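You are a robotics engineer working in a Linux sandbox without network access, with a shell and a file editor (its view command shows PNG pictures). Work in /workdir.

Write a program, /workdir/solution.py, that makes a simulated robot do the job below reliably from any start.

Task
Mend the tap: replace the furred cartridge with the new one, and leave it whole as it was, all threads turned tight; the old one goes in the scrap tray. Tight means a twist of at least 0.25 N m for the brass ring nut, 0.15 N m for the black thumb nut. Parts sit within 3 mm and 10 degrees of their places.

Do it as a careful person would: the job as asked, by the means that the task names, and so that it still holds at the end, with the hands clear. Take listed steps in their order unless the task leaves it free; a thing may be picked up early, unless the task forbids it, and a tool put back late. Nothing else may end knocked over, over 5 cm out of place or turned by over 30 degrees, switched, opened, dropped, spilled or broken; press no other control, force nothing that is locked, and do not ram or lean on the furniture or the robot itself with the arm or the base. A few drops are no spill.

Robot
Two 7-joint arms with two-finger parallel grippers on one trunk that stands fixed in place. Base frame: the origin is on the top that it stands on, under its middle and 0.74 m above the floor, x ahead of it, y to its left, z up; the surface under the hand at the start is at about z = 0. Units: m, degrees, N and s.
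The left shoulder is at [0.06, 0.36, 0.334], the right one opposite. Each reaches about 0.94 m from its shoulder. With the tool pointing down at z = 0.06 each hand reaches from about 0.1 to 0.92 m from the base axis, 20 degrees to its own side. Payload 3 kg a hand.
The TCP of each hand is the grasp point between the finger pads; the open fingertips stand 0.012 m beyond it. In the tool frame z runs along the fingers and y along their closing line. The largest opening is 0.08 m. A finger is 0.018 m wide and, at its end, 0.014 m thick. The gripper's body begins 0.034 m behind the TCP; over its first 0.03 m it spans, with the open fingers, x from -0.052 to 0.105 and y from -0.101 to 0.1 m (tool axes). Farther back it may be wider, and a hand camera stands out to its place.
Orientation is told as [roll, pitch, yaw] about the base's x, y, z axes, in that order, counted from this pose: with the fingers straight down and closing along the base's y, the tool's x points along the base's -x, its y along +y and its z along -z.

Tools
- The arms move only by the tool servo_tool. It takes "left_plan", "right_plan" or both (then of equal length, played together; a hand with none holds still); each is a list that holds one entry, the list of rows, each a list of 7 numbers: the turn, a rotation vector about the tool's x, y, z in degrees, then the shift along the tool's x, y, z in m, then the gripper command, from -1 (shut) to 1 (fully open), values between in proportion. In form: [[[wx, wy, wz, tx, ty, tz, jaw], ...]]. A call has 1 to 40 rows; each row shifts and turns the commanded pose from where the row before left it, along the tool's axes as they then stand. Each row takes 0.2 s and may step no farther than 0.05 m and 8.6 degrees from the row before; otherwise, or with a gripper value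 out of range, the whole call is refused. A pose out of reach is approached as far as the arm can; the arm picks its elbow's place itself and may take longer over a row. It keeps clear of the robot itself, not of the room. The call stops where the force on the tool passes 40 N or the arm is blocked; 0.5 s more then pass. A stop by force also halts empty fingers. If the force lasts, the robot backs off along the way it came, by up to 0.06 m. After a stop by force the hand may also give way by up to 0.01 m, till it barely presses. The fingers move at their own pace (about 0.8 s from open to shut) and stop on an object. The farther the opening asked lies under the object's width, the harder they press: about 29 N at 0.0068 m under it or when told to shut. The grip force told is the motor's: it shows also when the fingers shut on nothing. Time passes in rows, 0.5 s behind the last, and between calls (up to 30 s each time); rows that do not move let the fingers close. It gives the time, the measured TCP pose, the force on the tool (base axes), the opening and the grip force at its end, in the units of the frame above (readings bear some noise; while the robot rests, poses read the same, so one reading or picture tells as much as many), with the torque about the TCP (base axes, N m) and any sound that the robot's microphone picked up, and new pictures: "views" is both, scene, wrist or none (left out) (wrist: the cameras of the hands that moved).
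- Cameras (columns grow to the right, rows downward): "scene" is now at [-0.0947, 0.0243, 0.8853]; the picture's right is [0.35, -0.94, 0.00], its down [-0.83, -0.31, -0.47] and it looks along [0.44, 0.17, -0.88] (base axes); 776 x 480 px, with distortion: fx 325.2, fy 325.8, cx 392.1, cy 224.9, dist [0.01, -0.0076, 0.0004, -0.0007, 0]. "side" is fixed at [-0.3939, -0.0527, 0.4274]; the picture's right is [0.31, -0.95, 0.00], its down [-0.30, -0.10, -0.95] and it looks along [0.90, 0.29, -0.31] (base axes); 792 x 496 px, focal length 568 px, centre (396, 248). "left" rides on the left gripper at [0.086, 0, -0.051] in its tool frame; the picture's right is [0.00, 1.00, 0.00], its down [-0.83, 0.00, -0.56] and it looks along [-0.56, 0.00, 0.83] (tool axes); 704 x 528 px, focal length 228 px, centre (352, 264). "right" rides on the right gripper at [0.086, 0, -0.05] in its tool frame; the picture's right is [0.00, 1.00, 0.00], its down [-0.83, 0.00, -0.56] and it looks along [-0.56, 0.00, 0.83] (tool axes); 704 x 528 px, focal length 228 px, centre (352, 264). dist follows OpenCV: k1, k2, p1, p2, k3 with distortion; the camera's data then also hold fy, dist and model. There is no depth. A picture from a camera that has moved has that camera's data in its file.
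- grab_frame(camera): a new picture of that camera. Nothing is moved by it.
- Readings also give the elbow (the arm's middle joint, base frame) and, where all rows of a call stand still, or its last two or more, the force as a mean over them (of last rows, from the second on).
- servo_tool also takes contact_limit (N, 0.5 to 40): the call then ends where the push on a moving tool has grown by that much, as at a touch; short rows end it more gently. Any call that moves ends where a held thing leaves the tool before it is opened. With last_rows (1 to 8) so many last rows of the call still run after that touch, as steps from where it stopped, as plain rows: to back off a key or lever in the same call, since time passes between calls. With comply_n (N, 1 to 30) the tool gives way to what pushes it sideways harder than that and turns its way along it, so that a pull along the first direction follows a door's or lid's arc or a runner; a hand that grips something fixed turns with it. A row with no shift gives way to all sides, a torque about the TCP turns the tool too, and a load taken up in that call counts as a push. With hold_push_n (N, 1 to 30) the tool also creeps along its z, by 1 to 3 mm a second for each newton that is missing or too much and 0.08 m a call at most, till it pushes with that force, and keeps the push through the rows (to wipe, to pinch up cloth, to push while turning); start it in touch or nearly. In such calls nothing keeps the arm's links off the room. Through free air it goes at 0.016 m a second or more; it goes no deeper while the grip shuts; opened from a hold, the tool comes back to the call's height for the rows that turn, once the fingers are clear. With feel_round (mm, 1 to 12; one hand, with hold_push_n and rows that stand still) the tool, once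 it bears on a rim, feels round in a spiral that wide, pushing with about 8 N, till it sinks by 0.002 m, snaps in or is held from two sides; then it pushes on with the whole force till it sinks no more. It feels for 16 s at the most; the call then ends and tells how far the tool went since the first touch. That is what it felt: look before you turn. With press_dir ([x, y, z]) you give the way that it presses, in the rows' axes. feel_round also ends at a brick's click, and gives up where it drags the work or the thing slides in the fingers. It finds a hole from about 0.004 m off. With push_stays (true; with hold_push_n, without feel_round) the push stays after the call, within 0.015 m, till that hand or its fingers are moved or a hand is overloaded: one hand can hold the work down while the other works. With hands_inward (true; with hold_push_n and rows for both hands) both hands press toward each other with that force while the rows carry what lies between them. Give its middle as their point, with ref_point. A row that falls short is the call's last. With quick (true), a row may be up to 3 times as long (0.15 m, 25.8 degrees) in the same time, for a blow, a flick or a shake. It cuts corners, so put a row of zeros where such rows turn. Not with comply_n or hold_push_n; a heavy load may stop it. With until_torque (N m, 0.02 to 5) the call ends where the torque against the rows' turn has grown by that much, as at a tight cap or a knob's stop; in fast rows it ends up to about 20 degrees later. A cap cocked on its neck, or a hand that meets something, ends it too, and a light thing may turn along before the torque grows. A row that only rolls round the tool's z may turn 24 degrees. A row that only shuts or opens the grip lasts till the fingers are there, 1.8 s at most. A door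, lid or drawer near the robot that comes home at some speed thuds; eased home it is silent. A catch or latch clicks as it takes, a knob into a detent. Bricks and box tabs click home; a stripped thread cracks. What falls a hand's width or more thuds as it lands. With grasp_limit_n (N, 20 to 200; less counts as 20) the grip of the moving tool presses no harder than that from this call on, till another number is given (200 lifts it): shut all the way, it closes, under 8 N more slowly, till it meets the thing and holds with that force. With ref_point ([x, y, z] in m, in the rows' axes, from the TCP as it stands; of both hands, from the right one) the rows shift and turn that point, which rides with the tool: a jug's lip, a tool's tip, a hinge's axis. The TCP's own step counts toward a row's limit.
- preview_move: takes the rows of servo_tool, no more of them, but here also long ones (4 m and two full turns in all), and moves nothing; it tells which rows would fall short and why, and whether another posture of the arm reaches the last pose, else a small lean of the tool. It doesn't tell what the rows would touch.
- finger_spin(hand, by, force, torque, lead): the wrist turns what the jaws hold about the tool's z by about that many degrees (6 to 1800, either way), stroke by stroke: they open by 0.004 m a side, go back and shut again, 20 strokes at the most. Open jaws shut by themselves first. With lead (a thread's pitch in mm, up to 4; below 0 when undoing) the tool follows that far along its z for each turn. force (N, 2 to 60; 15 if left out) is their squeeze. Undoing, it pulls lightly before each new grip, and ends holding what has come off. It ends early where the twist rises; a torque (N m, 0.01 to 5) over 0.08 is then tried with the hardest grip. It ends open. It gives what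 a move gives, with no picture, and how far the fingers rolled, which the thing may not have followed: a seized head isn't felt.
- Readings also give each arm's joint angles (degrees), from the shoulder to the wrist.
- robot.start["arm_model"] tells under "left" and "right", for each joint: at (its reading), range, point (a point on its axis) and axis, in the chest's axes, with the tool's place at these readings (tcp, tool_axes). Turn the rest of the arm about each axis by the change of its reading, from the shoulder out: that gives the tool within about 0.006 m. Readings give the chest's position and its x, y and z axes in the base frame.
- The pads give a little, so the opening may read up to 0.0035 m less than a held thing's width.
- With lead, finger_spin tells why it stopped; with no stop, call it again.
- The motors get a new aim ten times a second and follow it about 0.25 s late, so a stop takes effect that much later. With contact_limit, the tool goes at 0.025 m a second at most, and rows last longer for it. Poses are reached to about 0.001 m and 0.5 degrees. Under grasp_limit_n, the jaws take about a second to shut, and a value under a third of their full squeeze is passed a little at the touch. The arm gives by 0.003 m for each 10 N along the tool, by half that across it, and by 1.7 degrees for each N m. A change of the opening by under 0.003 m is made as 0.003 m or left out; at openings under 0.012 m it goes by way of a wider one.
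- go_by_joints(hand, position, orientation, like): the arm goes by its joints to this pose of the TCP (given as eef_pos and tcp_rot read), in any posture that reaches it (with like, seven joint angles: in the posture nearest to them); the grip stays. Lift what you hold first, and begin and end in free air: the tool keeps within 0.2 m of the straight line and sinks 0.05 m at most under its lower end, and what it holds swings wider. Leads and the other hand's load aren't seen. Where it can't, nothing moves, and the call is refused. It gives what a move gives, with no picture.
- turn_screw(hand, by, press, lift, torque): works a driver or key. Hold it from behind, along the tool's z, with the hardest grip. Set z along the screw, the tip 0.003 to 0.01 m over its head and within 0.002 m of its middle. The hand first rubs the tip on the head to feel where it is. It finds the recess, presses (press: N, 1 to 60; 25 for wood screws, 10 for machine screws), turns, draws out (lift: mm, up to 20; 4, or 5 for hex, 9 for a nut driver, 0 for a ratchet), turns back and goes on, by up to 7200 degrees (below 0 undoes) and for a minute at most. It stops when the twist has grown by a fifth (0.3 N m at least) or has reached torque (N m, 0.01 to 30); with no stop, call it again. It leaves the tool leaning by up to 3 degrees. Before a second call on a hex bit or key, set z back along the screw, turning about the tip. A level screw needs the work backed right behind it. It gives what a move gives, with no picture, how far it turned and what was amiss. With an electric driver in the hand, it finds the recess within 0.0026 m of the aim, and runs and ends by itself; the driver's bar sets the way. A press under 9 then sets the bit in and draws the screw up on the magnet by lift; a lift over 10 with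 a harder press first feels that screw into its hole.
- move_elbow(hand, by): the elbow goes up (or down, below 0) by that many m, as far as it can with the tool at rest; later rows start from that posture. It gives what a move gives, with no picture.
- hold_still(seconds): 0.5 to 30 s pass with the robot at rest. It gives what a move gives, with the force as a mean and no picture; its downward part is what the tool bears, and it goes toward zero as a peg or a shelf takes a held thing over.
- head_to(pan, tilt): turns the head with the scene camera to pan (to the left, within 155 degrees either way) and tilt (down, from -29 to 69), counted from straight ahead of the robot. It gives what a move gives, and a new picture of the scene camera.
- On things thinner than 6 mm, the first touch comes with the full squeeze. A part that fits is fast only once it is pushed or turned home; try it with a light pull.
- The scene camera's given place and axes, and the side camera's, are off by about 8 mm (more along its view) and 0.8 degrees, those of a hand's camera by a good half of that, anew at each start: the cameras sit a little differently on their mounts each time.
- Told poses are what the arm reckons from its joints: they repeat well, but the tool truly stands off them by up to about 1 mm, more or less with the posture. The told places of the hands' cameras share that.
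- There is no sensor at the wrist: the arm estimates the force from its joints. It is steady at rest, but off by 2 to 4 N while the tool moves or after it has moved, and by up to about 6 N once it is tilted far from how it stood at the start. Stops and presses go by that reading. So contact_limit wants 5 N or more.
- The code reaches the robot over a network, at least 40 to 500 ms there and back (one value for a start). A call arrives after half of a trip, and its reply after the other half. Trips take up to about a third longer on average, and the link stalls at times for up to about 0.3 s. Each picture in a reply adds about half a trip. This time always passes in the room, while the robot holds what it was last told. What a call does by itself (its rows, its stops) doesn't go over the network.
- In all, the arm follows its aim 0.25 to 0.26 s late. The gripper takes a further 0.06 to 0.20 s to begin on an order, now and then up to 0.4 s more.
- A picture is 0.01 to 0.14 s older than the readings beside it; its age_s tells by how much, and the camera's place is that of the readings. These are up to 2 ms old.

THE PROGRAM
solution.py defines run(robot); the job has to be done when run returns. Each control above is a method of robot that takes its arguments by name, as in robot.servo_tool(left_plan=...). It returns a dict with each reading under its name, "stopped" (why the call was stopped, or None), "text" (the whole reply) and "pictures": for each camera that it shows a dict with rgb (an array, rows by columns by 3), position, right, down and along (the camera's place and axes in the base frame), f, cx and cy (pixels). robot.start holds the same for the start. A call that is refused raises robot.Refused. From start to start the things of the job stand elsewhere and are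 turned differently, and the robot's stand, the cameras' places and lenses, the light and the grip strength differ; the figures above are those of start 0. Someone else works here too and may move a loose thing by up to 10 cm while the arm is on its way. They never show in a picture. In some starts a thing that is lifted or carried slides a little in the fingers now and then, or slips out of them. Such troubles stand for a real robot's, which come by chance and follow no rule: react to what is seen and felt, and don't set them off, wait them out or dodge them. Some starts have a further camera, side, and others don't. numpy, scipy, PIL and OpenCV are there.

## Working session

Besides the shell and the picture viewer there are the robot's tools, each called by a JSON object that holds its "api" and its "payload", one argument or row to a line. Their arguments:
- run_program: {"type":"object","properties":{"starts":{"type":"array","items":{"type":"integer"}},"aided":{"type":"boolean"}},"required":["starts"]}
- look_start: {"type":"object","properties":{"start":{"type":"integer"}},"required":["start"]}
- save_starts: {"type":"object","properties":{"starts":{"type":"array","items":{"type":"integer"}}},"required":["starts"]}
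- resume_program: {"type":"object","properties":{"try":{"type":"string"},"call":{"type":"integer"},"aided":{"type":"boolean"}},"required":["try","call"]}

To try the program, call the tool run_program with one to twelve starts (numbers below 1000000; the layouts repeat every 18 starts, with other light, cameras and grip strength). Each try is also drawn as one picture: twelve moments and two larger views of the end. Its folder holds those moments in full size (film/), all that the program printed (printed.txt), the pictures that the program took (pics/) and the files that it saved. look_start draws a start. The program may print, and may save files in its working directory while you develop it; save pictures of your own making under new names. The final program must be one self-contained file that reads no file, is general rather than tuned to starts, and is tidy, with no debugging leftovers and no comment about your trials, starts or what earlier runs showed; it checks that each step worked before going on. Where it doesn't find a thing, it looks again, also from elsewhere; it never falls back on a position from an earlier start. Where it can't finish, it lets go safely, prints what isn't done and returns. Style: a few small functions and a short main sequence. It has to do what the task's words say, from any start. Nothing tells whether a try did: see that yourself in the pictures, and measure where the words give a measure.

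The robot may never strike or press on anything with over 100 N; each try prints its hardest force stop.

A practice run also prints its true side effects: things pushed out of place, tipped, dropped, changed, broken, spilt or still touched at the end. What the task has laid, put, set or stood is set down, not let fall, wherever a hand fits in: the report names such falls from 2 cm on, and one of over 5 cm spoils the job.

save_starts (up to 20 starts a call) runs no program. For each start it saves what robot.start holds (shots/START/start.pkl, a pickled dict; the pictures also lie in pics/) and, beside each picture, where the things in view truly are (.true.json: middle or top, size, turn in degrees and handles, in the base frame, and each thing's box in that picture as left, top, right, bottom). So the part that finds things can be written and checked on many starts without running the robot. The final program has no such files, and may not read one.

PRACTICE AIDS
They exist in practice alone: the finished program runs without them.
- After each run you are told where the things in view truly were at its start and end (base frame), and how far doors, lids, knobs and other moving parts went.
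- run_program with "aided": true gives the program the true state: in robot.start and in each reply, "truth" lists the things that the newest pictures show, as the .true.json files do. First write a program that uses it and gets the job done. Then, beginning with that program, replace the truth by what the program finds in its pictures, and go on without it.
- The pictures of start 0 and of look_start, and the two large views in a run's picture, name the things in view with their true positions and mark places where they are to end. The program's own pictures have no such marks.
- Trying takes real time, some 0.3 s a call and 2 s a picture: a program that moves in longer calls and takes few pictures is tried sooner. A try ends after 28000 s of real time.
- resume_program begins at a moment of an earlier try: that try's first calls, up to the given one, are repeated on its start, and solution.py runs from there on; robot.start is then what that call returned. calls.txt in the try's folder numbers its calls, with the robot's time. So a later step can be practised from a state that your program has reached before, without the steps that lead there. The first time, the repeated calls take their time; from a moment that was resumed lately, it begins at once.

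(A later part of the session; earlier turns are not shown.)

```bash
cd /workdir && cat build.sh && wc -l src/* && ls runs | tail -15
```

```text
#!/bin/bash
# build.sh [dev files...] : solution.py = sources (+ development hooks)
cd /workdir && cat src/[a-f]_*.py "$@" > solution.py && python3 -c "import ast;ast.parse(open('solution.py').read())" && wc -l solution.py
  139 src/a_geometry.py
  244 src/b_things.py
  221 src/c_sight.py
  273 src/d_arm.py
  203 src/e_find.py
  424 src/f_job.py
 1504 total
041_start191
041_start192
041_start193
042_start194
042_start195
042_start196
042_start197
042_start198
042_start199
042_start200
042_start201
042_start202
042_start203
042_start204
042_start205
```

```bash
cd /workdir && cat src/a_geometry.py src/b_things.py src/c_sight.py 2>/dev/null || ls src
```

```text
"""Mend the tap: strip it, swap the cartridge and build it up again."""
from contextlib import suppress
from itertools import accumulate, chain, islice, product

import cv2
import numpy as np
from numpy.linalg import inv, norm
from scipy.spatial import ConvexHull, KDTree
from scipy.spatial.distance import cdist
from scipy.spatial.transform import Rotation

DOWN = np.diag([-1.0, 1.0, -1.0, 1.0])
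TILTS = sorted(range(-55, 56, 5), key=abs)
YAWS = np.arange(0, 360, 18)


class Retry(Exception):
    """A step went wrong in a way that another go may mend."""


class GiveUp(Exception):
    """The job can't be finished."""


# ---------------------------------------------------------------- geometry

def twist(shift, turn=(0, 0, 0)):
    result = np.eye(4)
    result[:3, :3] = cv2.Rodrigues(np.asarray(turn, float))[0]
    result[:3, 3] = shift
    return result


def pose(at=(0, 0, 0), yaw=0.0, pitch=0.0, roll=0.0):
    result = twist(at)
    result[:3, :3] = Rotation.from_euler("xyz", [roll, pitch, yaw], degrees=True).as_matrix()
    return result


def turn_of(transform):
    return cv2.Rodrigues(transform[:3, :3])[0].ravel()


def apply(transform, points):
    return points @ transform[:3, :3].T + transform[:3, 3]


def raised(transform, by):
    return twist((0, 0, by)) @ transform


def on_table(point):
    return np.array([point[0], point[1], 0.0])


def heading(vector):
    return np.degrees(np.arctan2(vector[1], vector[0]))


def tilt(transform):
    return np.degrees(np.arccos(transform[2, 2].clip(-1, 1)))


def apart(a, b):
    return norm(a[:3, 3] - b[:3, 3])


def turned(a, b):
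    return np.degrees(norm(turn_of(inv(a) @ b)))


def between(start, goal, share):
    step = inv(start) @ goal
    return start @ twist(step[:3, 3] * share, turn_of(step) * share)


def bottom(transform, points):
    return apply(transform, points)[:, 2].min()


def grid(middle, radius, step):
    """Points on the table within a circle."""
    ticks = np.arange(-int(radius / step), int(radius / step) + 1) * step
    points = np.stack(np.meshgrid(ticks, ticks, [0.0]), -1).reshape(-1, 3)
    return points[norm(points, axis=1) <= radius] + on_table(middle)


def box_distance(points, low, high):
    """How near the points come to a box."""
    outside = points - points.clip(low, high)
    return np.sqrt(np.einsum("pk,pk->p", outside, outside).min(initial=1.0))


class Solid:
    """A convex piece of a thing, with points on its edges and faces. It may be open at its top (1) or foot (-1)."""

    def __init__(self, corners_mm, colour="", mouth=0):
        self.corners, self.colour, self.mouth = np.array(corners_mm, float) / 1000, colour, mouth
        hull = ConvexHull(self.corners)
        normals = hull.equations[:, :3]
        spacing = max(0.002, np.ptp(self.corners, axis=0).max() / 50)
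        edges, skin = [], []
        for face, (triangle, neighbours) in enumerate(zip(hull.simplices, hull.neighbors)):
            for opposite, other in enumerate(neighbours):
                if other > face and normals[face] @ normals[other] < 0.9999:
                    a, b = self.corners[np.delete(triangle, opposite)]
                    count = max(1, round(norm(b - a) / spacing))
                    along = (b - a) / count * np.sign(np.cross(normals[face], normals[other]) @ (b - a))
                    edges += [[a + (b - a) * (k + 0.5) / count, along, normals[face], normals[other]]
                              for k in range(count)]
            a, b, c = self.corners[triangle]
            count = int(max(norm(b - a), norm(c - a)) / spacing / 2) + 1
            skin += [a + ((b - a) * i + (c - a) * j) / count for i in range(count + 1) for j in range(count + 1 - i)]
        self.planes = np.unique(hull.equations.round(7), axis=0)
        self.edges, self.skin = np.array(edges), np.array(skin)

    def contains(self, point):
        return (self.planes @ (*point, 1)).max() < 0

    def hides(self, eye, points):
        room = -(self.planes[:, :3] @ eye + self.planes[:, 3]) - 0.0003
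        rate = (points - eye) @ self.planes[:, :3].T + 1e-12
        entries, leaves = np.where(rate < 0, room / rate, 0), np.where(rate > 0, room / rate, 1).min(1)
        seen_inside = (self.planes[entries.argmax(1), 2] * self.mouth > 0.99) & (leaves > 0.99)
        return (entries.max(1) < leaves.clip(max=1)) & ~seen_inside


def lathe(profile, colour="", mouth=0):
    angles = np.radians(np.arange(0, 360, 10))
    return Solid([(r * np.cos(a), r * np.sin(a), z) for r, z in profile for a in angles], colour, mouth)


def hole(radius, z):
    """The rim of a hole, as a disc too thin to hide anything."""
    return lathe([(radius, z - 0.1), (radius, z + 0.1)])


def block(xs, ys, zs, colour=""):
    return Solid([(x, y, z) for x in xs for y in ys for z in zs], colour)


# ------------------------------------------------------------------ things

# In the tool's frame: boxes for the gripper's body and the camera's bar, and for a finger counted from its pad.
BODY = np.array([[(-0.03, -0.103, -0.11), (0.03, 0.103, -0.034)], [(-0.053, -0.03, -0.1), (0.106, 0.03, -0.042)]])
FINGER = np.array([[(-0.01, 0, -0.005), (0.01, 0.015, 0.012)], [(-0.011, 0, -0.034), (0.011, 0.027, -0.005)]])
BODY_CORNERS = np.array([(x, y, z) for box in BODY for x in box[:, 0] for y in box[:, 1] for z in box[:, 2]])
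FINGERTIPS = np.array([(-0.009, 0, 0.012), (0.009, 0, 0.012)])
X, Y, Z = np.eye(3)


def opening(width):
    return min(width + 0.022, 0.08)


def finger_distance(points, gap):
    folded = np.c_[points[:, 0], abs(points[:, 1]) - gap / 2, points[:, 2]]
    return min(box_distance(folded, *box) for box in FINGER)


def hand_distance(points, gap):
    return min(finger_distance(points, gap), *(box_distance(points, *box) for box in BODY))


def hand_points(gap):
    boxes = [*BODY] + [(box + Y * gap / 2) * (1, side, 1) for box in FINGER for side in (1, -1)]
    return np.concatenate([np.stack(np.meshgrid(*np.linspace(*box, 8).T), -1).reshape(-1, 3) for box in boxes])


class Thing:
    """A rigid thing. Its origin is the middle of its foot; its first solid has its main colour.

    rests: the (pitch, spin) angles that it may lie at; yaws: the headings that look different
    sure: the share of its outline that has to be found in the pictures
    """

    def __init__(self, name, solids, rests=((0, 0),), yaws=range(0, 360, 15), sure=0.42):
        self.name, self.solids, self.sure, self.pieces, self.pose = name, solids, sure, [self], None
        self.edges = np.concatenate([solid.edges for solid in solids])
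        self.colours = np.concatenate([[solid.colour] * len(solid.edges) for solid in solids])
        self.corners = np.concatenate([solid.corners for solid in solids])
        self.low, self.high = self.corners.min(0), self.corners.max(0)
        self.size = norm(self.high - self.low)
        skin = np.concatenate([solid.skin for solid in solids])
        self.points = skin[np.unique(np.round(skin / max(0.005, self.size / 40)), axis=0, return_index=True)[1]]
        self.rests = [self.resting(pose(yaw=yaw, pitch=pitch) @ pose(yaw=spin))
                      for pitch, spin in rests for yaw in (range(0, 360, 15) if pitch % 180 else yaws)]

    def resting(self, where):
        """The pose raised or lowered so that the thing just touches the table."""
        return raised(where, -bottom(where, self.corners))

    def middle(self, where):
        return apply(where, (self.low + self.high) / 2)


class Part(Thing):
    """A part of the tap.

    handles: what the jaws may take, as (middle, closing line or None if round, width); the first is for mounting
    hold: height of the TCP over its foot for mounting; sides: tool headings for that, if it isn't round
    seat: height of its foot on the tap; bears: how far over that its thread or snap begins
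    """

    def __init__(self, name, solids, rests, handles, hold, seat, bears=0.0, sides=(), pitch=0.0, torque=0.0, push=18,
                 sure=0.42):
        super().__init__(name, solids, rests, range(0, 360, 15) if sides else [0], sure)
        self.handles, self.hold, self.sides, self.width = handles, hold, sides, handles[0][2]
        self.seat, self.bears, self.pitch, self.torque, self.push = seat, bears, pitch, torque, push
        self.last_heading, self.dead_ends = 0.0, []

    def square_grips(self):
        """The poses, in its own frame, of a tool that holds it for mounting."""
        return [pose((0, 0, self.hold), side) @ DOWN for side in self.sides or YAWS]

    def counter_grips(self, grasp, width):
        """The square grips that a second hand has room for."""
        hand, across = apply(inv(grasp), hand_points(width)), heading(inv(grasp)[:3, 1])
        grips = [pose((0, 0, self.hold), side) @ DOWN for side in self.sides or (across, across + 180)]
        return [grip for grip in grips if hand_distance(apply(inv(grip), hand), opening(self.width)) > 0.003]

    def grip_yaws(self, line):
        """The tool's headings that take a handle with this closing line as the part lies."""
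        if line is not None:
            line = self.pose[:3, :3] @ line
            return heading(line) + np.array([90, 270]) if abs(line[2]) < 0.5 else []
        if abs(self.pose[2, 2]) > 0.96:
            return heading(self.pose[:3, 0]) + np.arange(0, 360, 10)
        return heading(self.pose[:3, 2]) + np.array([0, 180])

    def grips(self):
        """All tool poses that take it as it lies, each with the width between the pads."""
        for middle, line, width in self.handles:
            for yaw, pitch in product(self.grip_yaws(line), TILTS):
                tool = pose(apply(self.pose, np.array(middle)), yaw, pitch) @ DOWN
                tool = raised(tool, max(0, bottom(self.pose, self.corners) + 0.002 - bottom(tool, FINGERTIPS)))
                local = apply(inv(tool) @ self.pose, self.points)
                if local[:, 2].min() > -0.032 and finger_distance(local, width + 0.008) > 0:
                    yield tool, width


def cartridge(name, body, stem):
    solids = [lathe([(17.5, 0), (17.5, 34.6)], body), lathe([(12, 34.6), (12, 46.5)], body),
              block((-2.5, 2.5), (-20.3, -16), (12, 28), "beige"),
              block((-4.5, 4.5), (-4.5, 4.5), (46.5, 66.8), stem), lathe([(2.9, 66.8), (2.9, 77), (1.8, 78.4)], stem)]
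    handles = [((0, 0, 0.064), X, 0.009), ((0, 0, 0.064), Y, 0.009), ((0, 0, 0.02), None, 0.035)]
    return Part(name, solids, [(0, 0), (90, 0)], handles, hold=0.063, seat=0.078, sides=(90, 0, 180, 270), sure=0.35)


def tap_parts():
    """The parts in the order that they come off, and the new cartridge."""
    disc = [(0, 0), (180, 0), (90, 0)]
    knob = Part("black thumb nut", [lathe([(12.3, 0), (12.3, 14), (8, 16), (2, 17)], "black"), hole(3.1, 0)], disc,
                [((0, 0, 0.008), None, 0.024)], hold=0.0145, seat=0.150, bears=0.0033, pitch=0.001, torque=0.18)
    lever = Part("mixer lever", [lathe([(19, 0), (19, 17.8), (16, 21)], "chrome"),
                                 block((0, 79.2), (-7.3, 7.3), (9, 15.7), "chrome"),
                                 hole(3.4, 21), block((-4.8, 4.8), (-4.8, 4.8), (-0.1, 0.1))],
                 [(0, 0), (180, 0), (90, 82), (90, -82)],
                 [((0, 0, 0.0105), None, 0.038), ((0, 0, 0.0105), Z, 0.021), ((0.05, 0, 0.012), Y, 0.0146),
                  ((0.064, 0, 0.012), Z, 0.007)], hold=0.014, seat=0.129, sides=(180, 0), push=8)
    cover = Part("chrome cover",
                 [lathe([(27.7, 0), (27.7, 23.8), (24, 27.8)], "chrome", -1), hole(12.8, 27.8), hole(25.5, 0)],
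                 disc, [((0, 0, 0.013), None, 0.055)], hold=0.0265, seat=0.098, bears=0.0015)
    ring = Part("brass ring nut", [lathe([(24.2, 0), (24.2, 16.2)], "brass", -1), hole(12.8, 16.6), hole(20.5, 0)],
                disc, [((0, 0, 0.008), None, 0.048)], hold=0.019, seat=0.102, bears=0.005, pitch=0.0015, torque=0.28)
    old, new = cartridge("furred cartridge", "beige", ""), cartridge("new cartridge", "blue", "brass")
    return [knob, lever, cover, ring, old, new]


def gripper(gap):
    """What of the gripper its camera sees, in the tool's frame."""
    outlines = [(0.7, 10.4), (15, 10.4), (0.7, -4.6), (15, -4.6)], [(9, -4.6), (20, -4.6), (12, -40), (28, -40)]
    return [Solid([(x, side * (500 * gap + y), z) for x in (-10, 10) for y, z in outline])
            for outline in outlines for side in (1, -1)] + [block((-26, 26), (-101, 101), (-100, -36))]


def robot_bodies(shoulders):
    poles = [Solid([(20 + x - 0.17 * z, y, z) for x in (-half, half) for y in (-half, half) for z in heights])
             for half, heights in ((11, (110, 320)), (40, (320, 700)))]
    mast = Thing("mast", [lathe([(50, 0), (50, 60)]), block((-100, 76), (-30, 30), (60, 110))] + poles)
    mast.pose = pose()
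    bases = [Thing("base", [lathe([(100, 0), (95, 300)])]) for _ in shoulders]
    for base, shoulder in zip(bases, shoulders):
        base.pose = pose((*shoulder[:2], 0))
    return [mast] + bases


class Scene:
    """What stands where. A thing has no pose while it is held or lost."""

    def __init__(self, shoulders):
        screws = [Solid(hole(4, 18.8).corners * 1000 + (x, y, 0)) for x in (-48, 48) for y in (-38, 38)]
        self.tap = Thing("tap", [block((-60, 60), (-50, 50), (0, 18), "wood"), lathe([(27.7, 18), (27.7, 98)]),
                                 block((0, 140), (-12.7, 12.7), (50, 62.5), "chrome"),
                                 lathe([(19.5, 98), (19.5, 109)])] + screws)
        rim = [(x * (50 + 10 * np.cos(a)), y * (40 + 10 * np.sin(a)), z) for a in np.radians([0, 22, 45, 68, 90])
               for x in (1, -1) for y in (1, -1) for z in (0, 29)]
        self.tray = Thing("scrap tray", [Solid(rim, "yellow", 1)], yaws=range(0, 180, 15))
        self.tray.points = self.tray.points[(abs(self.tray.points[:, :2]) > (0.054, 0.044)).any(1)]
        tent = [(x, y, z) for x in (-210, 210) for y, z in ((-96, 0), (38, 265), (96, 0))]
        self.leaflet = Thing("leaflet", [Solid(tent, "white")], yaws=range(0, 360, 10), sure=0.25)
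        self.parts = self.knob, self.lever, self.cover, self.ring, self.old, self.new = tap_parts()
        slope = Solid([(x - 0.5 * z, y, 450 + z) for x in (0, 0.1) for y in (-900, 900) for z in (0, 650)])
        self.wall = Thing("wall", [block((0, 0.1), (-900, 900), (0, 450)), slope], yaws=[0])
        self.bodies = robot_bodies(shoulders)
        self.things = [self.tap, self.tray, self.leaflet, self.wall] + self.parts + self.bodies
        self.table, self.sides, self.cluttered = None, np.array([(0, 0, -1.0)]), []

    def map_table(self, points, bare):
        """Note the places with bare table around them, the table's sides, and the sloping wall behind the leaflet."""
        room = KDTree(points[~bare]).query(points)[0]
        self.table = points[room > 0.06]
        self.sides = ConvexHull(cv2.boxPoints(cv2.minAreaRect(np.float32(points[room > 0.025, :2])))).equations
        back = self.sides[np.argmax(self.sides @ (*self.leaflet.pose[:2, 3], 1))]
< truncated lines 315-339 >
...ace) < 0.02 for place in thing.dead_ends) < 2

    def in_tray(self, part):
        return (abs(apply(inv(self.tray.pose) @ part.pose, part.corners)[:, :2]) < self.tray.high[:2]).all()

    def stack(self):
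        return [part for part in self.parts if part.pose is not None and self.on_tap(part.pose)]

    def whole_tap(self, parts):
        """The tap with these parts on their seats, as one thing."""
        whole = Thing("tap", self.tap.solids + [Solid((solid.corners + (0, 0, part.seat)) * 1000, solid.colour)
                                                for part in parts for solid in part.solids])
        whole.pieces = [self.tap] + parts
        return whole

    def obstacles(self, *without):
        return np.concatenate([apply(thing.pose, thing.points) for thing in self.things
                               if thing.pose is not None and thing not in without])

    def floor(self, places):
        """The height of what a part would lie on: the table, the tap's plate or the tray."""
        return sum(height * (abs(apply(inv(thing.pose), places)[..., :2]) < (0.06, 0.05)).all(-1)
                   for thing, height in ((self.tap, 0.018), (self.tray, 0.004)) if thing.pose is not None)

    def settled(self, part, where):
        """A measured pose, set level if it is nearly so, and set down on what it is near."""
        if abs(where[2, 2]) > 0.99:
            where = pose(where[:3, 3], heading(where[:3, 0]), roll=180 * (where[2, 2] < 0))
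        foot, floor = bottom(where, part.corners), self.floor(part.middle(where))
        return where if foot > floor + 0.01 else raised(part.resting(where), floor * (foot > floor - 0.009))

    def tidied(self, thing, where):
        """A measured pose as it is worked with: round parts keep their heading, and parts on the tap count as level."""
        if thing not in self.parts:
            return where
        where = self.settled(thing, where)
        if self.on_tap(where):
            x, y, z = apply(where, thing.hold * Z)
            centred = norm(self.tap.pose[:2, 3] - (x, y)) < 0.003
            where = pose((*(self.tap.pose[:2, 3] if centred else (x, y)), z - thing.hold), heading(where[:3, 0]))
        if not thing.sides and abs(where[2, 2]) > 0.99:
            if thing.pose is not None:
                thing.last_heading = heading(thing.pose[:3, 0])
            return pose(where[:3, 3], thing.last_heading, roll=tilt(where))
        return where


# ------------------------------------------------------------------- sight

# Middle and spread of log(red / green), log(blue / green) and log(green), counted from the table's.
COLOURS = {"table": ((-0.03, 0.01, 0.0), (0.16, 0.1, 0.7)), "wood": ((-0.27, -0.14, 0.35), (0.13, 0.11, 0.6)),
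           "yellow": ((-0.32, -0.7, 0.6), (0.2, 0.35, 0.7)), "blue": ((-0.8, 0.48, -0.1), (0.4, 0.28, 1.2)),
           "white": ((-0.47, 0.07, 0.95), (0.17, 0.14, 0.6)), "black": ((-0.47, 0.09, -0.5), (0.22, 0.17, 0.8)),
           "chrome": ((-0.47, 0.07, 0.6), (0.2, 0.17, 1.0)), "brass": ((-0.15, -0.6, 0.2), (0.35, 0.28, 1.3)),
           "beige": ((-0.38, -0.06, 0.6), (0.17, 0.14, 0.9))}
# Leeways: how far a fit may shift (m) and turn (rad) a pose.
FLAT = (0.008, 0.008, 0, 0, 0, 0.2)
FREE = (0.006, 0.006, 0.004, 0.1, 0.1, 0.2)
ON_STEM = (0.0005, 0.0005, 0.005, 0.03, 0.03, 0.1)
IN_HAND = (0.004, 0.0002, 0.004, 0.01, 0.04, 0.05)
FIXED = (0,) * 6
FULL = 30000


def sample(image, pixels):
    """The image's values at pixels given as rows by columns by 2."""
    return cv2.remap(image, np.asarray(pixels, np.float32), None, cv2.INTER_LINEAR, borderMode=cv2.BORDER_REPLICATE)


class View:
    """A picture and its camera. The things may hide one another, and so may the screens: (owner, solids, pose)."""

    def __init__(self, picture, things, mount=np.eye(4), screens=()):
        self.told = np.eye(4)
        self.told[:3] = np.transpose([picture[key] for key in ("right", "down", "along", "position")])
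        self.pose, self.things, self.screens, self.maps = self.told @ mount, things, list(screens), {}
        self.focal = np.array([picture["f"], picture.get("fy", picture["f"])])
        self.centre = np.array([picture["cx"], picture["cy"]]) - 0.5
        self.shades = cv2.GaussianBlur(np.log(picture["rgb"].astype(np.float32) + 12), (0, 0), 0.7)
        tones = self.shades @ np.float32([[1, 0, 0], [-1, -1, 1], [0, 1, 0]])
        red = tones[::4, ::4][tones[::4, ::4, :2].sum(2) > 0.22]
        self.tones = tones - np.median(np.r_[red, [(0.55, -0.19, 4.3)] * 200], axis=0).astype(np.float32)

    def project(self, points):
        to_camera, focal, centre = (array.astype(points.dtype) for array in (inv(self.pose), self.focal, self.centre))
        local = apply(to_camera, points)
        return local[..., :2] / np.maximum(local[..., 2:], 0.001) * focal + centre

    def sees(self, points, pieces=()):
        pixels = self.project(points)
        seen = ((pixels > 5) & (pixels < np.array(self.shades.shape[1::-1]) - 6)).all(1)
        for owner, solids, where in self.screens + [(thing, thing.solids, thing.pose) for thing in self.things]:
            if owner not in pieces and where is not None:
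                eye, local = apply(inv(where), self.pose[:3, 3]), apply(inv(where), points)
                for solid in solids:
                    seen[seen] = ~solid.hides(eye, local[seen])
        return seen

    def shows(self, colour, points, blur):
        """How much the picture has that colour at each point."""
        like = self.likeness(colour, blur)
        pixels = self.project(points).round().astype(int).clip(0, np.array(like.shape[::-1]) - 1)
        return like[pixels[:, 1], pixels[:, 0]] / FULL

    def likeness(self, colour, blur):
        """How much each pixel has that colour, from 0 to FULL."""
        if (colour, blur) not in self.maps:
            middle, spread = np.float32(COLOURS[colour])
            like = np.exp(-(((self.tones - middle) / spread) ** 2).sum(2))
            self.maps[colour, blur] = np.int16(FULL * cv2.GaussianBlur(like, (0, 0), blur))
        return self.maps[colour, blur]

    def pixels_per_metre(self, point):
        return self.focal[0] / norm(point - self.pose[:3, 3])

    def outline(self, thing, where):
        """The edges that show: their places, their runs, their colours and the side that the colour is on."""
        eye = apply(inv(where), self.pose[:3, 3])
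        places, runs, normals = thing.edges[:, 0], thing.edges[:, 1], thing.edges[:, 2:]
        facing = np.einsum("efk,ek->ef", normals, eye - places) > 0
        crease = np.einsum("ek,ek->e", normals[:, 0], normals[:, 1]) < 0.85
        shown = (facing[:, 0] != facing[:, 1]) | (facing[:, 0] & crease)
        for solid in thing.solids:
            shown[shown] = ~solid.hides(eye, places[shown])
        shown[shown] = self.sees(apply(where, places[shown]), thing.pieces)
        # Chrome shows its own colour only on faces that mirror the ceiling.
        coloured = facing & ((thing.colours != "chrome")[:, None] | (normals @ where[2, :3] > 0.5))
        side = (coloured[:, 0] * 1.0 - coloured[:, 1]) * (thing.colours != "")
        return apply(where, places[shown]), runs[shown] @ where[:3, :3].T, thing.colours[shown], side[shown]

    def crossing(self, outline):
        """An outline's pixels, the way across it at each, and the length that each stands for."""
        pixels = self.project(outline[0])
        along = self.project(outline[0] + outline[1]) - pixels
        length = norm(along, axis=1) + 1e-9
        return pixels, along[:, ::-1] * [1, -1] / length[:, None], length

    def colour_steps(self, outline, pixels, across, blur):
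        """How far each outline point's colour drops across it, at a row of pixels for each point."""
        steps, colours, side = np.zeros(pixels.shape[:2], np.float32), outline[2], outline[3]
        blur = 2 ** (round(2 * np.log2(max(blur, 1))) / 2)
        for colour in np.unique(colours[side != 0]):
            some, like = colours == colour, self.likeness(colour, blur)
            inward = np.float32(across * side[:, None])[some, None]
            steps[some] = sample(like, pixels[some] + inward) - sample(like, pixels[some] - inward)
        return steps * np.float32(1.25 * blur / FULL)

    def match(self, outline, pixels, across, reach):
        """The offset from each point to an edge across it, and its weight. Far edges are told by colour."""
        offsets = np.arange(-reach - 1, reach + 1.1, 0.5)
        lines = pixels[:, None] + offsets[:, None] * across[:, None]
        if reach > 3:
            slope = 0.4 * self.colour_steps(outline, lines[:, 1:-1], across, reach / 6).clip(0)
        else:
            shades = sum(sample(self.shades, lines + k * across[:, None, ::-1] * [1, -1]) for k in (-1, 0, 1)) / 3
            slope = norm(shades[:, 2:] - shades[:, :-2], axis=2)
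        before, here, after, offsets = slope[:, :-2], slope[:, 1:-1], slope[:, 2:], offsets[2:-2]
        merit = ((here >= before) & (here > after)) * np.minimum(here, 0.25) * np.exp(-(offsets / reach) ** 2)
        best = np.arange(len(pixels)), merit.argmax(1)
        nudge = (before - after)[best] / np.minimum((before - 2 * here + after)[best], -1e-6)
        return offsets[best[1]] + 0.25 * nudge.clip(-1, 1), (merit[best] > 0) * (here[best] / 0.12 - 0.2).clip(0, 1)


def fit(thing, start, views, leeway, mount_leeway=FIXED, axes=np.eye(4), reaches=(12, 8, 5, 3, 2, 2)):
    """Shift and turn a pose, within the leeway along the axes, till the outline lies on the pictures' edges.

    With mount_leeway the views' cameras are corrected too.
    """
    spread, change = np.r_[leeway, mount_leeway] + 1e-9, np.zeros(12)
    cameras, frame = [view.pose for view in views], twist(start[:3, 3] - axes[:3, 3]) @ axes
    where = start
    for reach in reaches:
        rows = [np.zeros((0, 14))]
        for view in views:
            outline = view.outline(thing, where)
            if len(outline[0]):
                pixels, across, length = view.crossing(outline)
                offset, weight = view.match(outline, pixels, across, reach)
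                local = apply(inv(view.pose), outline[0])
                pull = np.c_[across, -(across * local[:, :2]).sum(1) / local[:, 2]] * view.focal[0] / local[:, 2:]
                framed = pull @ view.pose[:3, :3].T @ frame[:3, :3]
                arms = apply(inv(frame), outline[0]) - change[:3]
                rows.append(np.c_[framed, np.cross(arms, framed), -pull, -np.cross(local, pull),
                                  offset, weight * length.clip(max=3) / 3])
        rows = np.concatenate(rows)
        rates, offset, weight, step = rows[:, :12] * spread, rows[:, 12], rows[:, 13], np.zeros(12)
        for _ in range(5):
            trust = weight / (1 + ((offset - rates @ step) * 4 / reach) ** 2) * 0.4
            step = np.linalg.solve((rates.T * trust) @ rates + np.eye(12), (rates.T * trust) @ offset - change / spread)
        change += step * spread
        where = frame @ twist(change[:3], change[3:6]) @ inv(frame) @ start
        for view, camera in zip(views, cameras):
            view.pose = camera @ twist(change[6:9], change[9:])
    return where


def evidence(thing, where, views):
    """How much speaks for a pose, in pixels of outline, and which share of the outline is found."""
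    found = total = 0.0
    for view in views:
        outline = view.outline(thing, where)
        if len(outline[0]):
            pixels, across, length = view.crossing(outline)
            offset, weight = view.match(outline, pixels, across, 2)
            steps = view.colour_steps(outline, pixels[:, None], across, 1.4)[:, 0]
            found += (weight * np.exp(-offset ** 2) + 1.3 * steps) @ length
            total += (1 + abs(outline[3])) @ length
    return found - 0.3 * total, found / (total + 10)


def best_shift(thing, where, views, shifts, step):
    """The pose, shifted so that the thing's colours agree best with the pictures, after its score."""
    score = np.zeros(len(shifts))
    for view in views:
        outline, scale = view.outline(thing, where), view.pixels_per_metre(where[:3, 3])
        outline = [column[outline[3] != 0][::2] for column in outline]
        _, across, length = view.crossing(outline)
        pixels = view.project(np.float32(outline[0][:, None]) + np.float32(shifts))
        score += length @ (view.colour_steps(outline, pixels, across, 0.7 * step * scale) - 0.15) / scale
    return score.max(), twist(shifts[score.argmax()]) @ where


def guesses(thing, views, patches, step, rests):
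    """Poses at which the thing's colours show, if it rests on a place in one of the patches; the best come first."""
    found = [best_shift(thing, twist(places[0]) @ rest, views, places - places[0], step)
             for places in patches for rest in rests]
    return [where for _, where in sorted(found, key=lambda guess: -guess[0])]


def coloured_patches(thing, views, places):
    """The few groups of places that show most of the thing's main colour, each with its middle first."""
    middles = places + (0, 0, min(thing.high[2] / 2, thing.size / 4))
    seen, coloured = np.zeros(len(places), bool), np.zeros(len(places), int)
    for view in views:
        sees = view.sees(middles, thing.pieces)
        seen |= sees
        coloured += sees * np.digitize(view.shows(thing.solids[0].colour, middles, 1), (0.15, 0.3, 0.6))
    spots, places = KDTree(places.repeat(coloured, axis=0)), places[seen]
    hints = spots.query_ball_point(places, 0.3 * thing.size, return_length=True)
    for _ in range(5):
        if hints.any():
            lead = places[hints.argmax()]
            near = norm(places - lead, axis=1) < 0.55 * thing.size
            hints[near] = 0
            yield np.r_[[lead], places[near]]


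def likeliest(thing, starts, views, leeway, **options):
    """The best of the poses fitted from these starts, and the share of its outline that is found."""
    fits = [fit(thing, start, views, leeway, reaches=reaches, **options)
            for start in starts for reaches in ((3, 2, 2), (8, 5, 3, 2, 2))]
    scores = [evidence(thing, where, views) for where in fits]
    return max(((score, where, share) for where, (score, share) in zip(fits, scores)),
               key=lambda result: result[0], default=(0, None, 0))[1:]


def measure(thing, expected, views, leeway, axes=np.eye(4)):
    """Like likeliest, for a thing within about twice the leeway of where it is expected."""
    ticks = [np.arange(-round(2000 * room), round(2000 * room) + 1) * 0.001 for room in leeway[:3]]
    shifts = np.stack(np.meshgrid(*ticks), -1).reshape(-1, 3) @ axes[:3, :3].T
    return likeliest(thing, [expected, best_shift(thing, expected, views, shifts, 0.001)[1]], views, leeway, axes=axes)


def distinct(poses, distance):
    """The poses that are not near an earlier one."""
    return [where for k, where in enumerate(poses) if all(apart(where, other) > distance for other in poses[:k])]
```

```bash
cd /workdir && cat src/f_job.py
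```

```text
# ---------------------------------------------------------------- handling

LEANS = np.array([pose(pitch=pitch) @ DOWN for pitch in TILTS])
PALM = 0.1245   # the lowest the TCP can be on the tap's axis with the palm clear of the stem


def unrest(part, where):
    """How badly a part is set down in a pose: best so that it ends upright, else square on its side or its head."""
    steady = 0.85 * np.degrees(np.arctan2(part.high[1], part.high[2] / 2))
    return tilt(where) if tilt(where) < steady else 90 + abs((tilt(where) + 45) % 90 - 45) + tilt(where) / 20


def landings(part, grasp):
    """The tool poses that set a part down on the base frame's origin, the most upright first."""
    load, tips, body = [(LEANS[:, 2, :3] @ points.T).min(1)
                        for points in (apply(grasp, part.corners), FINGERTIPS, BODY_CORNERS)]
    low = np.minimum(load, tips - 0.001)
    tools = LEANS.copy()
    tools[:, :3, 3] = np.c_[-(LEANS[:, :2, :3] @ part.middle(grasp)), -low]
    return sorted(tools[body - low > 0.006], key=lambda tool: unrest(part, tool @ grasp))


class Handler(Lookout):
    """Takes parts up however they lie, and sets them down upright."""

    def square_grip(self, part, where):
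        """The worker's best pose to take a part for mounting, if it stood there, or None."""
        scene, arm, gap = self.scene, self.worker, opening(part.width)
        around_tap = self.obstacles(arm, part, scene.tap, *scene.stack())
        points = around_tap if scene.on_tap(where) else self.obstacles(arm, part)
        grips = part.square_grips() if tilt(where) < 1 else []
        costs = [arm.cost(where @ grip, points, gap, 0.004) for grip in grips]
        if not part.pitch:
            costs = [cost + arm.cost(scene.seat(part) @ grip, around_tap, gap, 0.004) + 0.3 * bool(k and part.sides)
                     for k, (cost, grip) in enumerate(zip(costs, grips))]
        return where @ grips[np.argmin(costs)] if min(costs, default=np.inf) < np.inf else None

    def spots(self, arm, part, upright):
        """Free places for an arm in the worker's easy reach: best with room, near the tap and away from its spout."""
        scene, places = self.scene, self.scene.table
        reach, own_reach = [norm(places[:, :2] - hand.shoulder[:2], axis=1) for hand in (self.worker, arm)]
        free, roomy = [KDTree(scene.obstacles(*without)[:, :2]).query(places[:, :2])[0]
                       for without in ([part], scene.parts)]
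        offsets = apply(inv(scene.tap.pose), places)
        merit = (6 * np.minimum(roomy, scene.from_edge(places)).clip(max=0.13) - norm(offsets, axis=1)
                 + 20 * free.clip(max=0.05 + part.high.max() if upright else 0.12)
                 - 0.3 * (offsets[:, 0] / norm(offsets, axis=1).clip(0.01)).clip(0))
        usable = (places[:, 0] > 0.18) & (np.minimum(reach, own_reach) > 0.36) & (reach < 0.72) & (own_reach < 0.78)
        for other in scene.parts:
            if other is not part and other.pose is not None and tilt(other.pose) > 1 and other is not scene.old:
                usable &= norm(places - other.pose[:3, 3], axis=1) > 0.18
        for spot in scene.cluttered:
            usable &= norm(places - spot, axis=1) > 0.12
        best = places[usable][np.argsort(-merit[usable])]
        return best[np.sort(np.unique((best / 0.05).round(), axis=0, return_index=True)[1])][:15]

    def placing(self, arm, part, grasp, places=None):
        """The tool pose that sets a part down best, on one of the places or else on a free spot, or None."""
        points, free = self.obstacles(arm, part), places is None
        for tool in landings(part, grasp)[::2]:
            upright = tilt(tool @ grasp) < 1
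            for place in self.spots(arm, part, upright) if free else places:
                goals = [pose(place, yaw) @ tool for yaw in YAWS]
                # What is left lying is taken up best from the side.
                outward = on_table(place - self.worker.shoulder)
                costs = [arm.cost(goal, points, opening(part.width), 0.005) + 2 * abs(outward @ (goal @ grasp)[:3, 2])
                         for goal in goals]
                for k in np.argsort(costs)[:3]:
                    if costs[k] < 2.5 and not (free and upright and self.square_grip(part, goals[k] @ grasp) is None):
                        if not arm.load or arm.route(hover(goals[k]), points):
                            return goals[k]
        return None

    def needs_two_hands(self, part):
        """One hand can't right a part on its head, or the lever on its side."""
        return tilt(part.pose) > (60 if part is self.scene.lever else 150)

    def any_grip(self, part):
        """The arm, tool pose and width that take a part so that it can be set down best, or None."""
        points, options = {arm: self.obstacles(arm, part) for arm in self.arms}, []
        for goal, width in part.grips():
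            room = self.worker.hand_clearance(goal, points[self.worker], opening(width))
            grasp = inv(goal) @ part.pose
            if room > 0.001 and (tools := landings(part, grasp)):
                if self.needs_two_hands(part):
                    drawback = 6 * (not part.counter_grips(grasp, width))
                else:
                    drawback = unrest(part, tools[0] @ grasp) / 15 + 2 * (width != part.width)
                drawback += lean(goal) / 30 - 300 * min(room, 0.007)
                options += [(drawback + 2 * (arm is not self.worker), arm, goal, width) for arm in self.arms]
        costed = ((drawback + arm.cost(goal, points[arm], opening(width), 0.001), arm, goal, width)
                  for drawback, arm, goal, width in sorted(options, key=lambda option: option[0]))
        reachable = islice((option for option in costed if option[0] < np.inf), 12)
        for _, arm, goal, width in sorted(reachable, key=lambda option: option[0]):
            if self.placing(arm, part, inv(goal) @ part.pose) is not None:
                return arm, goal, width
        return None

    def take(self, part):
        """Pick a part up: squarely and with the worker if that can be done."""
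        goal, before = self.square_grip(part, part.pose), part.pose
        grip = self.any_grip(part) if goal is None else (self.worker, goal, part.width)
        if grip is None:
            self.make_room(part)
            raise Retry(f"there was no room to take the {part.name}")
        arm, goal, width = grip
        self.use(arm)
        arm.jaws(opening(width))
        self.go(hover(goal))
        if not self.check_on(part):
            raise Retry(f"the {part.name} is not where it was")
        grasp = inv(goal) @ before
        goal, on_tap = part.pose @ inv(grasp), self.scene.on_tap(part.pose)
        goal = raised(goal, max(0, PALM - goal[2, 3]) * on_tap)
        self.use(arm)
        self.go(hover(goal))
        arm.close_on(goal, width)
        if on_tap and part.pitch and part.pose[2, 3] < part.seat + part.bears + 0.004:
            self.unscrew(part)
        arm.hold(part, grasp)
        if arm.rise():
            raise Retry(f"the {part.name} does not come up")

    def spin(self, part, by, torque, anew=True):
        """Turn a nut with the fingers, and tell why that stopped. Anew, the open hand is first set on the axis."""
        arm, axis, way, foot = self.arm, self.scene.tap.pose[:2, 3], np.sign(by).item(), part.pose[2, 3]
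        if anew or norm(arm.pose[:2, 3] - axis) > 0.002:
            arm.jaws(part.width + 0.012)
            arm.wind_back(way)
            height = max(foot + part.hold, PALM + part.pitch * max(by, 0) / 360)
            arm.settle(pose((*axis, height), heading(arm.pose[:3, 1]) - 90) @ DOWN)
        stopped = arm.call("finger_spin", hand=arm.hand, by=by, lead=1000 * part.pitch * way, force=20, torque=torque)
        arm.jaw = min(arm.gap / 0.04 - 1, 1.0)
        part.pose = raised(part.pose, np.clip(-way * part.pitch, part.seat - foot, part.seat + part.bears - foot))
        if "hold nothing" in stopped or "passed its limit" in stopped or norm(arm.pose[:2, 3] - axis) > 0.006:
            raise Retry(f"the fingers lost the {part.name}")
        return stopped

    def unscrew(self, part):
        if not any("come off" in self.spin(part, -360, 1.0, anew=turn > 0) for turn in range(9)):
            raise Retry(f"the {part.name} does not come off")

    def tighten(self, part):
        """Turn a nut till it stands its twist without giving way, and then pull it harder once more."""
        for turn in range(9):
            stopped = self.spin(part, 360, part.torque, anew=turn > 0 or part is self.scene.ring)
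            if "torque asked" in stopped and self.arm.reply["fingers rolled"] < 30:
                return self.spin(part, 90, 1.8 * part.torque)
        raise Retry(f"the {part.name} does not get tight")

    def bring(self, places=None):
        """Carry the load to over one of the places, or else over a bare spot; tell the pose to set it down."""
        arm, scene = self.arm, self.scene
        while (goal := self.placing(arm, arm.load, arm.grasp, places)) is not None:
            self.go(hover(goal))
            spot = on_table(arm.load.middle(goal @ arm.grasp))
            if places or len(scene.cluttered) > 2 or self.is_bare(spot, arm.load.size / 2 + 0.02):
                return goal
            scene.cluttered.append(spot)
        raise GiveUp(f"there is no place for the {arm.load.name}")

    def put(self, places=None):
        part, goal = self.arm.load, self.bring(places)
        self.arm.creep(goal @ twist(min(0.003, bottom(goal, FINGERTIPS) - 0.001) * Z))
        self.arm.let_go()
        if tilt(part.pose) < 3 and part is not self.scene.new:
            self.check_on(part)
        else:
            self.find(part, part.middle(part.pose))

    def meeting(self):
        """Where to hold the load out, and how the other hand then takes it from its top; or None."""
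        giver, taker, points = self.arm, self.other(self.arm), self.scene.obstacles()
        part, gap = giver.load, opening(giver.load.width)
        grips = part.counter_grips(giver.grasp, giver.gap)
        for z, x, y, spin in product(np.arange(0.15, 0.45, 0.05), (0.4, 0.3, 0.5), (0, 0.15, -0.15), range(0, 360, 45)):
            where = pose((x, y, z), roll=90 * np.sign(giver.shoulder[1])) @ pose(yaw=spin)
            offer = where @ inv(giver.grasp)
            if grips and giver.cost(offer, points, giver.gap, 0.04) < 1.5:
                hand = giver.points(giver.solve(offer))
                for goal in (where @ grip for grip in grips):
                    if (max(taker.cost(goal, points, gap, 0.04), taker.cost(goal, hand, gap, 0.002)) < 1.5
                            and taker.route(hover(goal), np.r_[points, hand])
                            and giver.route(offer, self.in_the_way())):
                        return offer, inv(goal) @ where
        return None

    def hand_over(self, offer, grasp):
        giver, taker, part = self.arm, self.other(self.arm), self.arm.load
        self.go(offer)
        self.arm, goal = taker, giver.pose @ giver.grasp @ inv(grasp)
        self.go(hover(goal))
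        taker.close_on(goal, part.width)
        taker.hold(part, grasp)
        giver.load = None
        giver.withdraw()
        self.use(taker)

    def ways_out(self, part):
        """The shifts that slide a part clear: first those that bring it within reach, then those to more room."""
        scene, body, grips = self.scene, apply(part.pose, part.points), list(part.grips())[::3]
        points = {arm: self.obstacles(arm, part) for arm in self.arms}
        others = KDTree(scene.obstacles(part))

        def is_clear(way):
            swept = np.concatenate([body + way * share + 0.005 * Z for share in (0.2, 0.4, 0.6, 0.8, 1)])
            return scene.from_edge(body + way).min() > 0.03 and others.query(swept)[0].min() > 0.004

        def drawback(way):
            within_reach = any(arm.cost(twist(way) @ goal, points[arm], opening(width), 0.005) < np.inf
                               for goal, width in grips for arm in self.arms)
            return not within_reach, -others.query(body.mean(0) + way + 0.06 * Z)[0]

        ways = [length * pose(yaw=yaw)[:3, 0] for yaw in YAWS for length in (0.025, 0.05, 0.08, 0.12)]
        return sorted(filter(is_clear, ways), key=drawback)

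    def touches(self, part):
        """The poses in which shut fingers bear on a part's top, the most upright first."""
        body = apply(part.pose, part.points)
        top = body[body[:, 2] > body[:, 2].max() - 0.002]
        for lean_to, yaw, aside in product(LEANS, YAWS, (0, 0.7, -0.7)):
            tool = pose(yaw=yaw) @ lean_to
            tips, ahead = apply(tool, FINGERTIPS), pose(yaw=yaw)[:3, 0]
            point = top.mean(0) + aside * ahead * np.ptp(top @ ahead) / 2
            yield twist(point - tips[tips[:, 2].argmin()]) @ tool

    def drag(self, part):
        """Press on a part with shut fingers and draw it away; tell whether there was room for that."""
        points, ways = {arm: self.obstacles(arm, part) for arm in self.arms}, self.ways_out(part)
        starts = ((arm, tool) for tool in self.touches(part) for arm in (self.worker, self.other(self.worker))
                  if arm.cost(tool, points[arm], 0, 0.002) < 2)
        for way, (arm, start) in product(ways, islice(starts, 30)):
            if all(arm.cost(twist(way * share) @ start, points[arm], 0, 0.002) < np.inf for share in (0.5, 1)):
                self.use(arm)
                arm.jaws(0)
                self.go(hover(start))
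                arm.mishaps.append(arm.aim)
                arm.creep(start)
                path = [twist(way * share) @ arm.pose for share in np.linspace(-0.4, 1, 35).clip(0)]
                arm.follow(path, hold_push_n=6, press_dir=(-start[2, :3]).tolist())
                arm.move(hover(raised(arm.pose, 0.005)))
                arm.jaws(0.08)
                self.find(part, part.middle(part.pose) + way)
                return True
        return False

    def make_room(self, part):
        """Take away a part that stands near a part, or else draw that one out of its tight place."""
        scene = self.scene
        loose = [other for other in scene.parts
                 if other is not part and not scene.on_tap(other.pose) and not scene.in_tray(other)]
        for other in sorted(loose, key=lambda other: apart(other.pose, part.pose)):
            if apart(other.pose, part.pose) < 0.14 and self.any_grip(other):
                self.take(other)
                return self.put()
        if apply(part.pose, part.corners)[:, 2].max() > 0.075 or not self.drag(part):
            part.dead_ends.append(part.pose)
            part.pose = None

    def relay(self, part):
        """Bring a part a step nearer to standing upright on a free spot."""
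        two_hands = self.needs_two_hands(part)
        for arm in self.arms if two_hands else []:
            if not arm.calibrated:
                self.use(arm)
            arm.jaws(opening(part.width))
        self.take(part)
        if two_hands and (meeting := self.meeting()):
            self.hand_over(*meeting)
        self.put()

    def after_slip(self, arm):
        """Keep hold of a slipped part only if it is still in the fingers and would fall far."""
        part, arm.load = arm.load, None
        arm.follow([arm.pose] * 10)
        where = arm.pose @ arm.grasp
        if arm.gap > 0.004 and bottom(where, part.corners) > (0.16 if self.scene.on_tap(where) else 0.03):
            arm.hold(part, arm.grasp)

    def recover(self):
        """After a mishap: free the hands, set down what is still held, and find what is lost."""
        if self.scene.table is None:
            return
        near = (max(self.arms, key=lambda arm: (bool(arm.load), arm is self.arm))).pose[:3, 3]
        for arm in self.arms:
            if arm.slipped:
                self.after_slip(arm)
            if not arm.load and not arm.parked:
                arm.withdraw()
        for arm in self.arms:
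            if part := arm.load:
                arm.rise()
                self.use(arm)
                self.put()
                self.inspect(part, part.pose[:3, 3])
        self.find_missing(near)


# --------------------------------------------------------------------- job

class Fitter(Handler):
    """The steps of the job. Each goes by how things stand, so it can be begun again after a mishap."""

    def make_ready(self, part, may_stay_on_tap):
        """See that a part stands where the worker can take it squarely."""
        for _ in range(6):
            if self.square_grip(part, part.pose) is not None and (may_stay_on_tap or not self.scene.on_tap(part.pose)):
                return
            self.relay(part)
        raise GiveUp(f"the {part.name} can't be stood upright")

    def take_off(self, part):
        self.make_ready(part, may_stay_on_tap=False)

    def scrap(self, part):
        tray = self.scene.tray
        if self.scene.in_tray(part) and not self.any_grip(part):
            return
        self.make_ready(part, may_stay_on_tap=True)
        self.take(part)
        self.bring([apply(tray.pose, 0.004 * Z)])
        self.check_on(tray)
        self.put([apply(tray.pose, 0.004 * Z)])
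        self.check_on(tray)
        if not self.scene.in_tray(part):
            raise Retry(f"the {part.name} is not in the tray")

    def insert(self, goal):
        """Lower the load on to the tap; where it is held up, feel for the way in.

        The ring nut stays just over its thread, to settle on it once it is out of the stiff grip.
        """
        arm, part, at = self.arm, self.arm.load, goal
        aim, low_enough = part.bears + np.array((0.002, 0.0038) if part is self.scene.ring else (-0.003, 0.002))
        arm.snapped = False
        arm.settle(hover(goal), 0.0015)
        for _ in range(4):
            arm.creep(twist((*(at - goal)[:2, 3], aim)) @ goal)
            if (arm.pose - goal)[2, 3] < low_enough:
                return
            arm.follow([arm.pose] * 4, hold_push_n=8, feel_round=3)
            at = arm.pose
        if (arm.pose - goal)[2, 3] > low_enough + 0.003:
            raise Retry(f"the {part.name} does not go on")

    def snap_in(self, cover):
        """Press on the cover's top with the fingertips, which can push harder than a grip on its sides."""
        arm = self.arm
        over = raised(arm.pose, cover.seat + cover.high[2] + 0.018 - arm.pose[2, 3])
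        arm.jaws(opening(cover.width))
        arm.settle(over, 0.0015)
        arm.jaws(0.03)
        arm.press(30)
        arm.move(over)
        arm.jaws(cover.width)
        if not arm.snapped:
            raise Retry(f"the {cover.name} did not snap in")

    def fit_on(self, part):
        scene, arm, seat = self.scene, self.worker, self.scene.seat(part)
        self.make_ready(part, may_stay_on_tap=True)
        self.take(part)
        points = self.obstacles(arm, scene.tap, *scene.stack())
        seats = [seat @ pose(yaw=yaw) for yaw in (YAWS if part.pitch else [0])]
        seated = min(seats, key=lambda seated: arm.cost(seated @ inv(arm.grasp), points, arm.gap, 0.004))
        self.go(hover(seated @ inv(arm.grasp)))
        self.check_grasp()
        self.insert(seated @ inv(arm.grasp))
        part.pose, arm.load = raised(seat, part.bears), None
        if part.pitch:
            self.tighten(part)
        elif part is scene.cover:
            self.snap_in(part)
        else:
            arm.press(part.push)
        part.pose = seat
        arm.withdraw()
        self.check_on(part)
        if apart(part.pose, seat) > 0.004 or part.pose[2, 3] > part.seat + 0.002 or turned(part.pose, seat) > 8:
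            raise Retry(f"the {part.name} is not on its seat")

    def attempt(self, step, *arguments):
        for attempt in range(12):
            try:
                if attempt:
                    self.recover()
                return step(*arguments)
            except (Retry, self.robot.Refused) as trouble:
                print(f"Trying again: {trouble}.")
                if self.arm:
                    self.arm.mishaps.append(self.arm.aim)
        raise GiveUp("too much went wrong")

    def stand_clear(self):
        """Lower what is still held till it touches, let go, and lift the hands away."""
        for arm in self.arms:
            with suppress(Retry, self.robot.Refused):
                if arm.load:
                    arm.creep(raised(arm.pose, -bottom(arm.pose @ arm.grasp, arm.load.corners)))
            with suppress(Retry, self.robot.Refused):
                arm.load = None
                if not arm.parked:
                    arm.withdraw()
                    arm.move(raised(arm.pose, max(0, HIGH - arm.pose[2, 3])))


def run(robot):
    fitter = Fitter(robot)
    scene = fitter.scene
    outer = [scene.knob, scene.lever, scene.cover, scene.ring]
    steps = ([(fitter.take_off, part) for part in outer] + [(fitter.scrap, scene.old)]
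             + [(fitter.fit_on, part) for part in [scene.new] + outer[::-1]])
    try:
        fitter.attempt(fitter.survey)
        while steps:
            fitter.attempt(*steps[0])
            steps.pop(0)
        print("The tap is mended.")
    except GiveUp as reason:
        left = ", ".join(f"{step.__name__.replace('_', ' ')} the {part.name}" for step, part in steps)
        print(f"Stopped: {reason}. Not done: {left}.")
    fitter.stand_clear()
```

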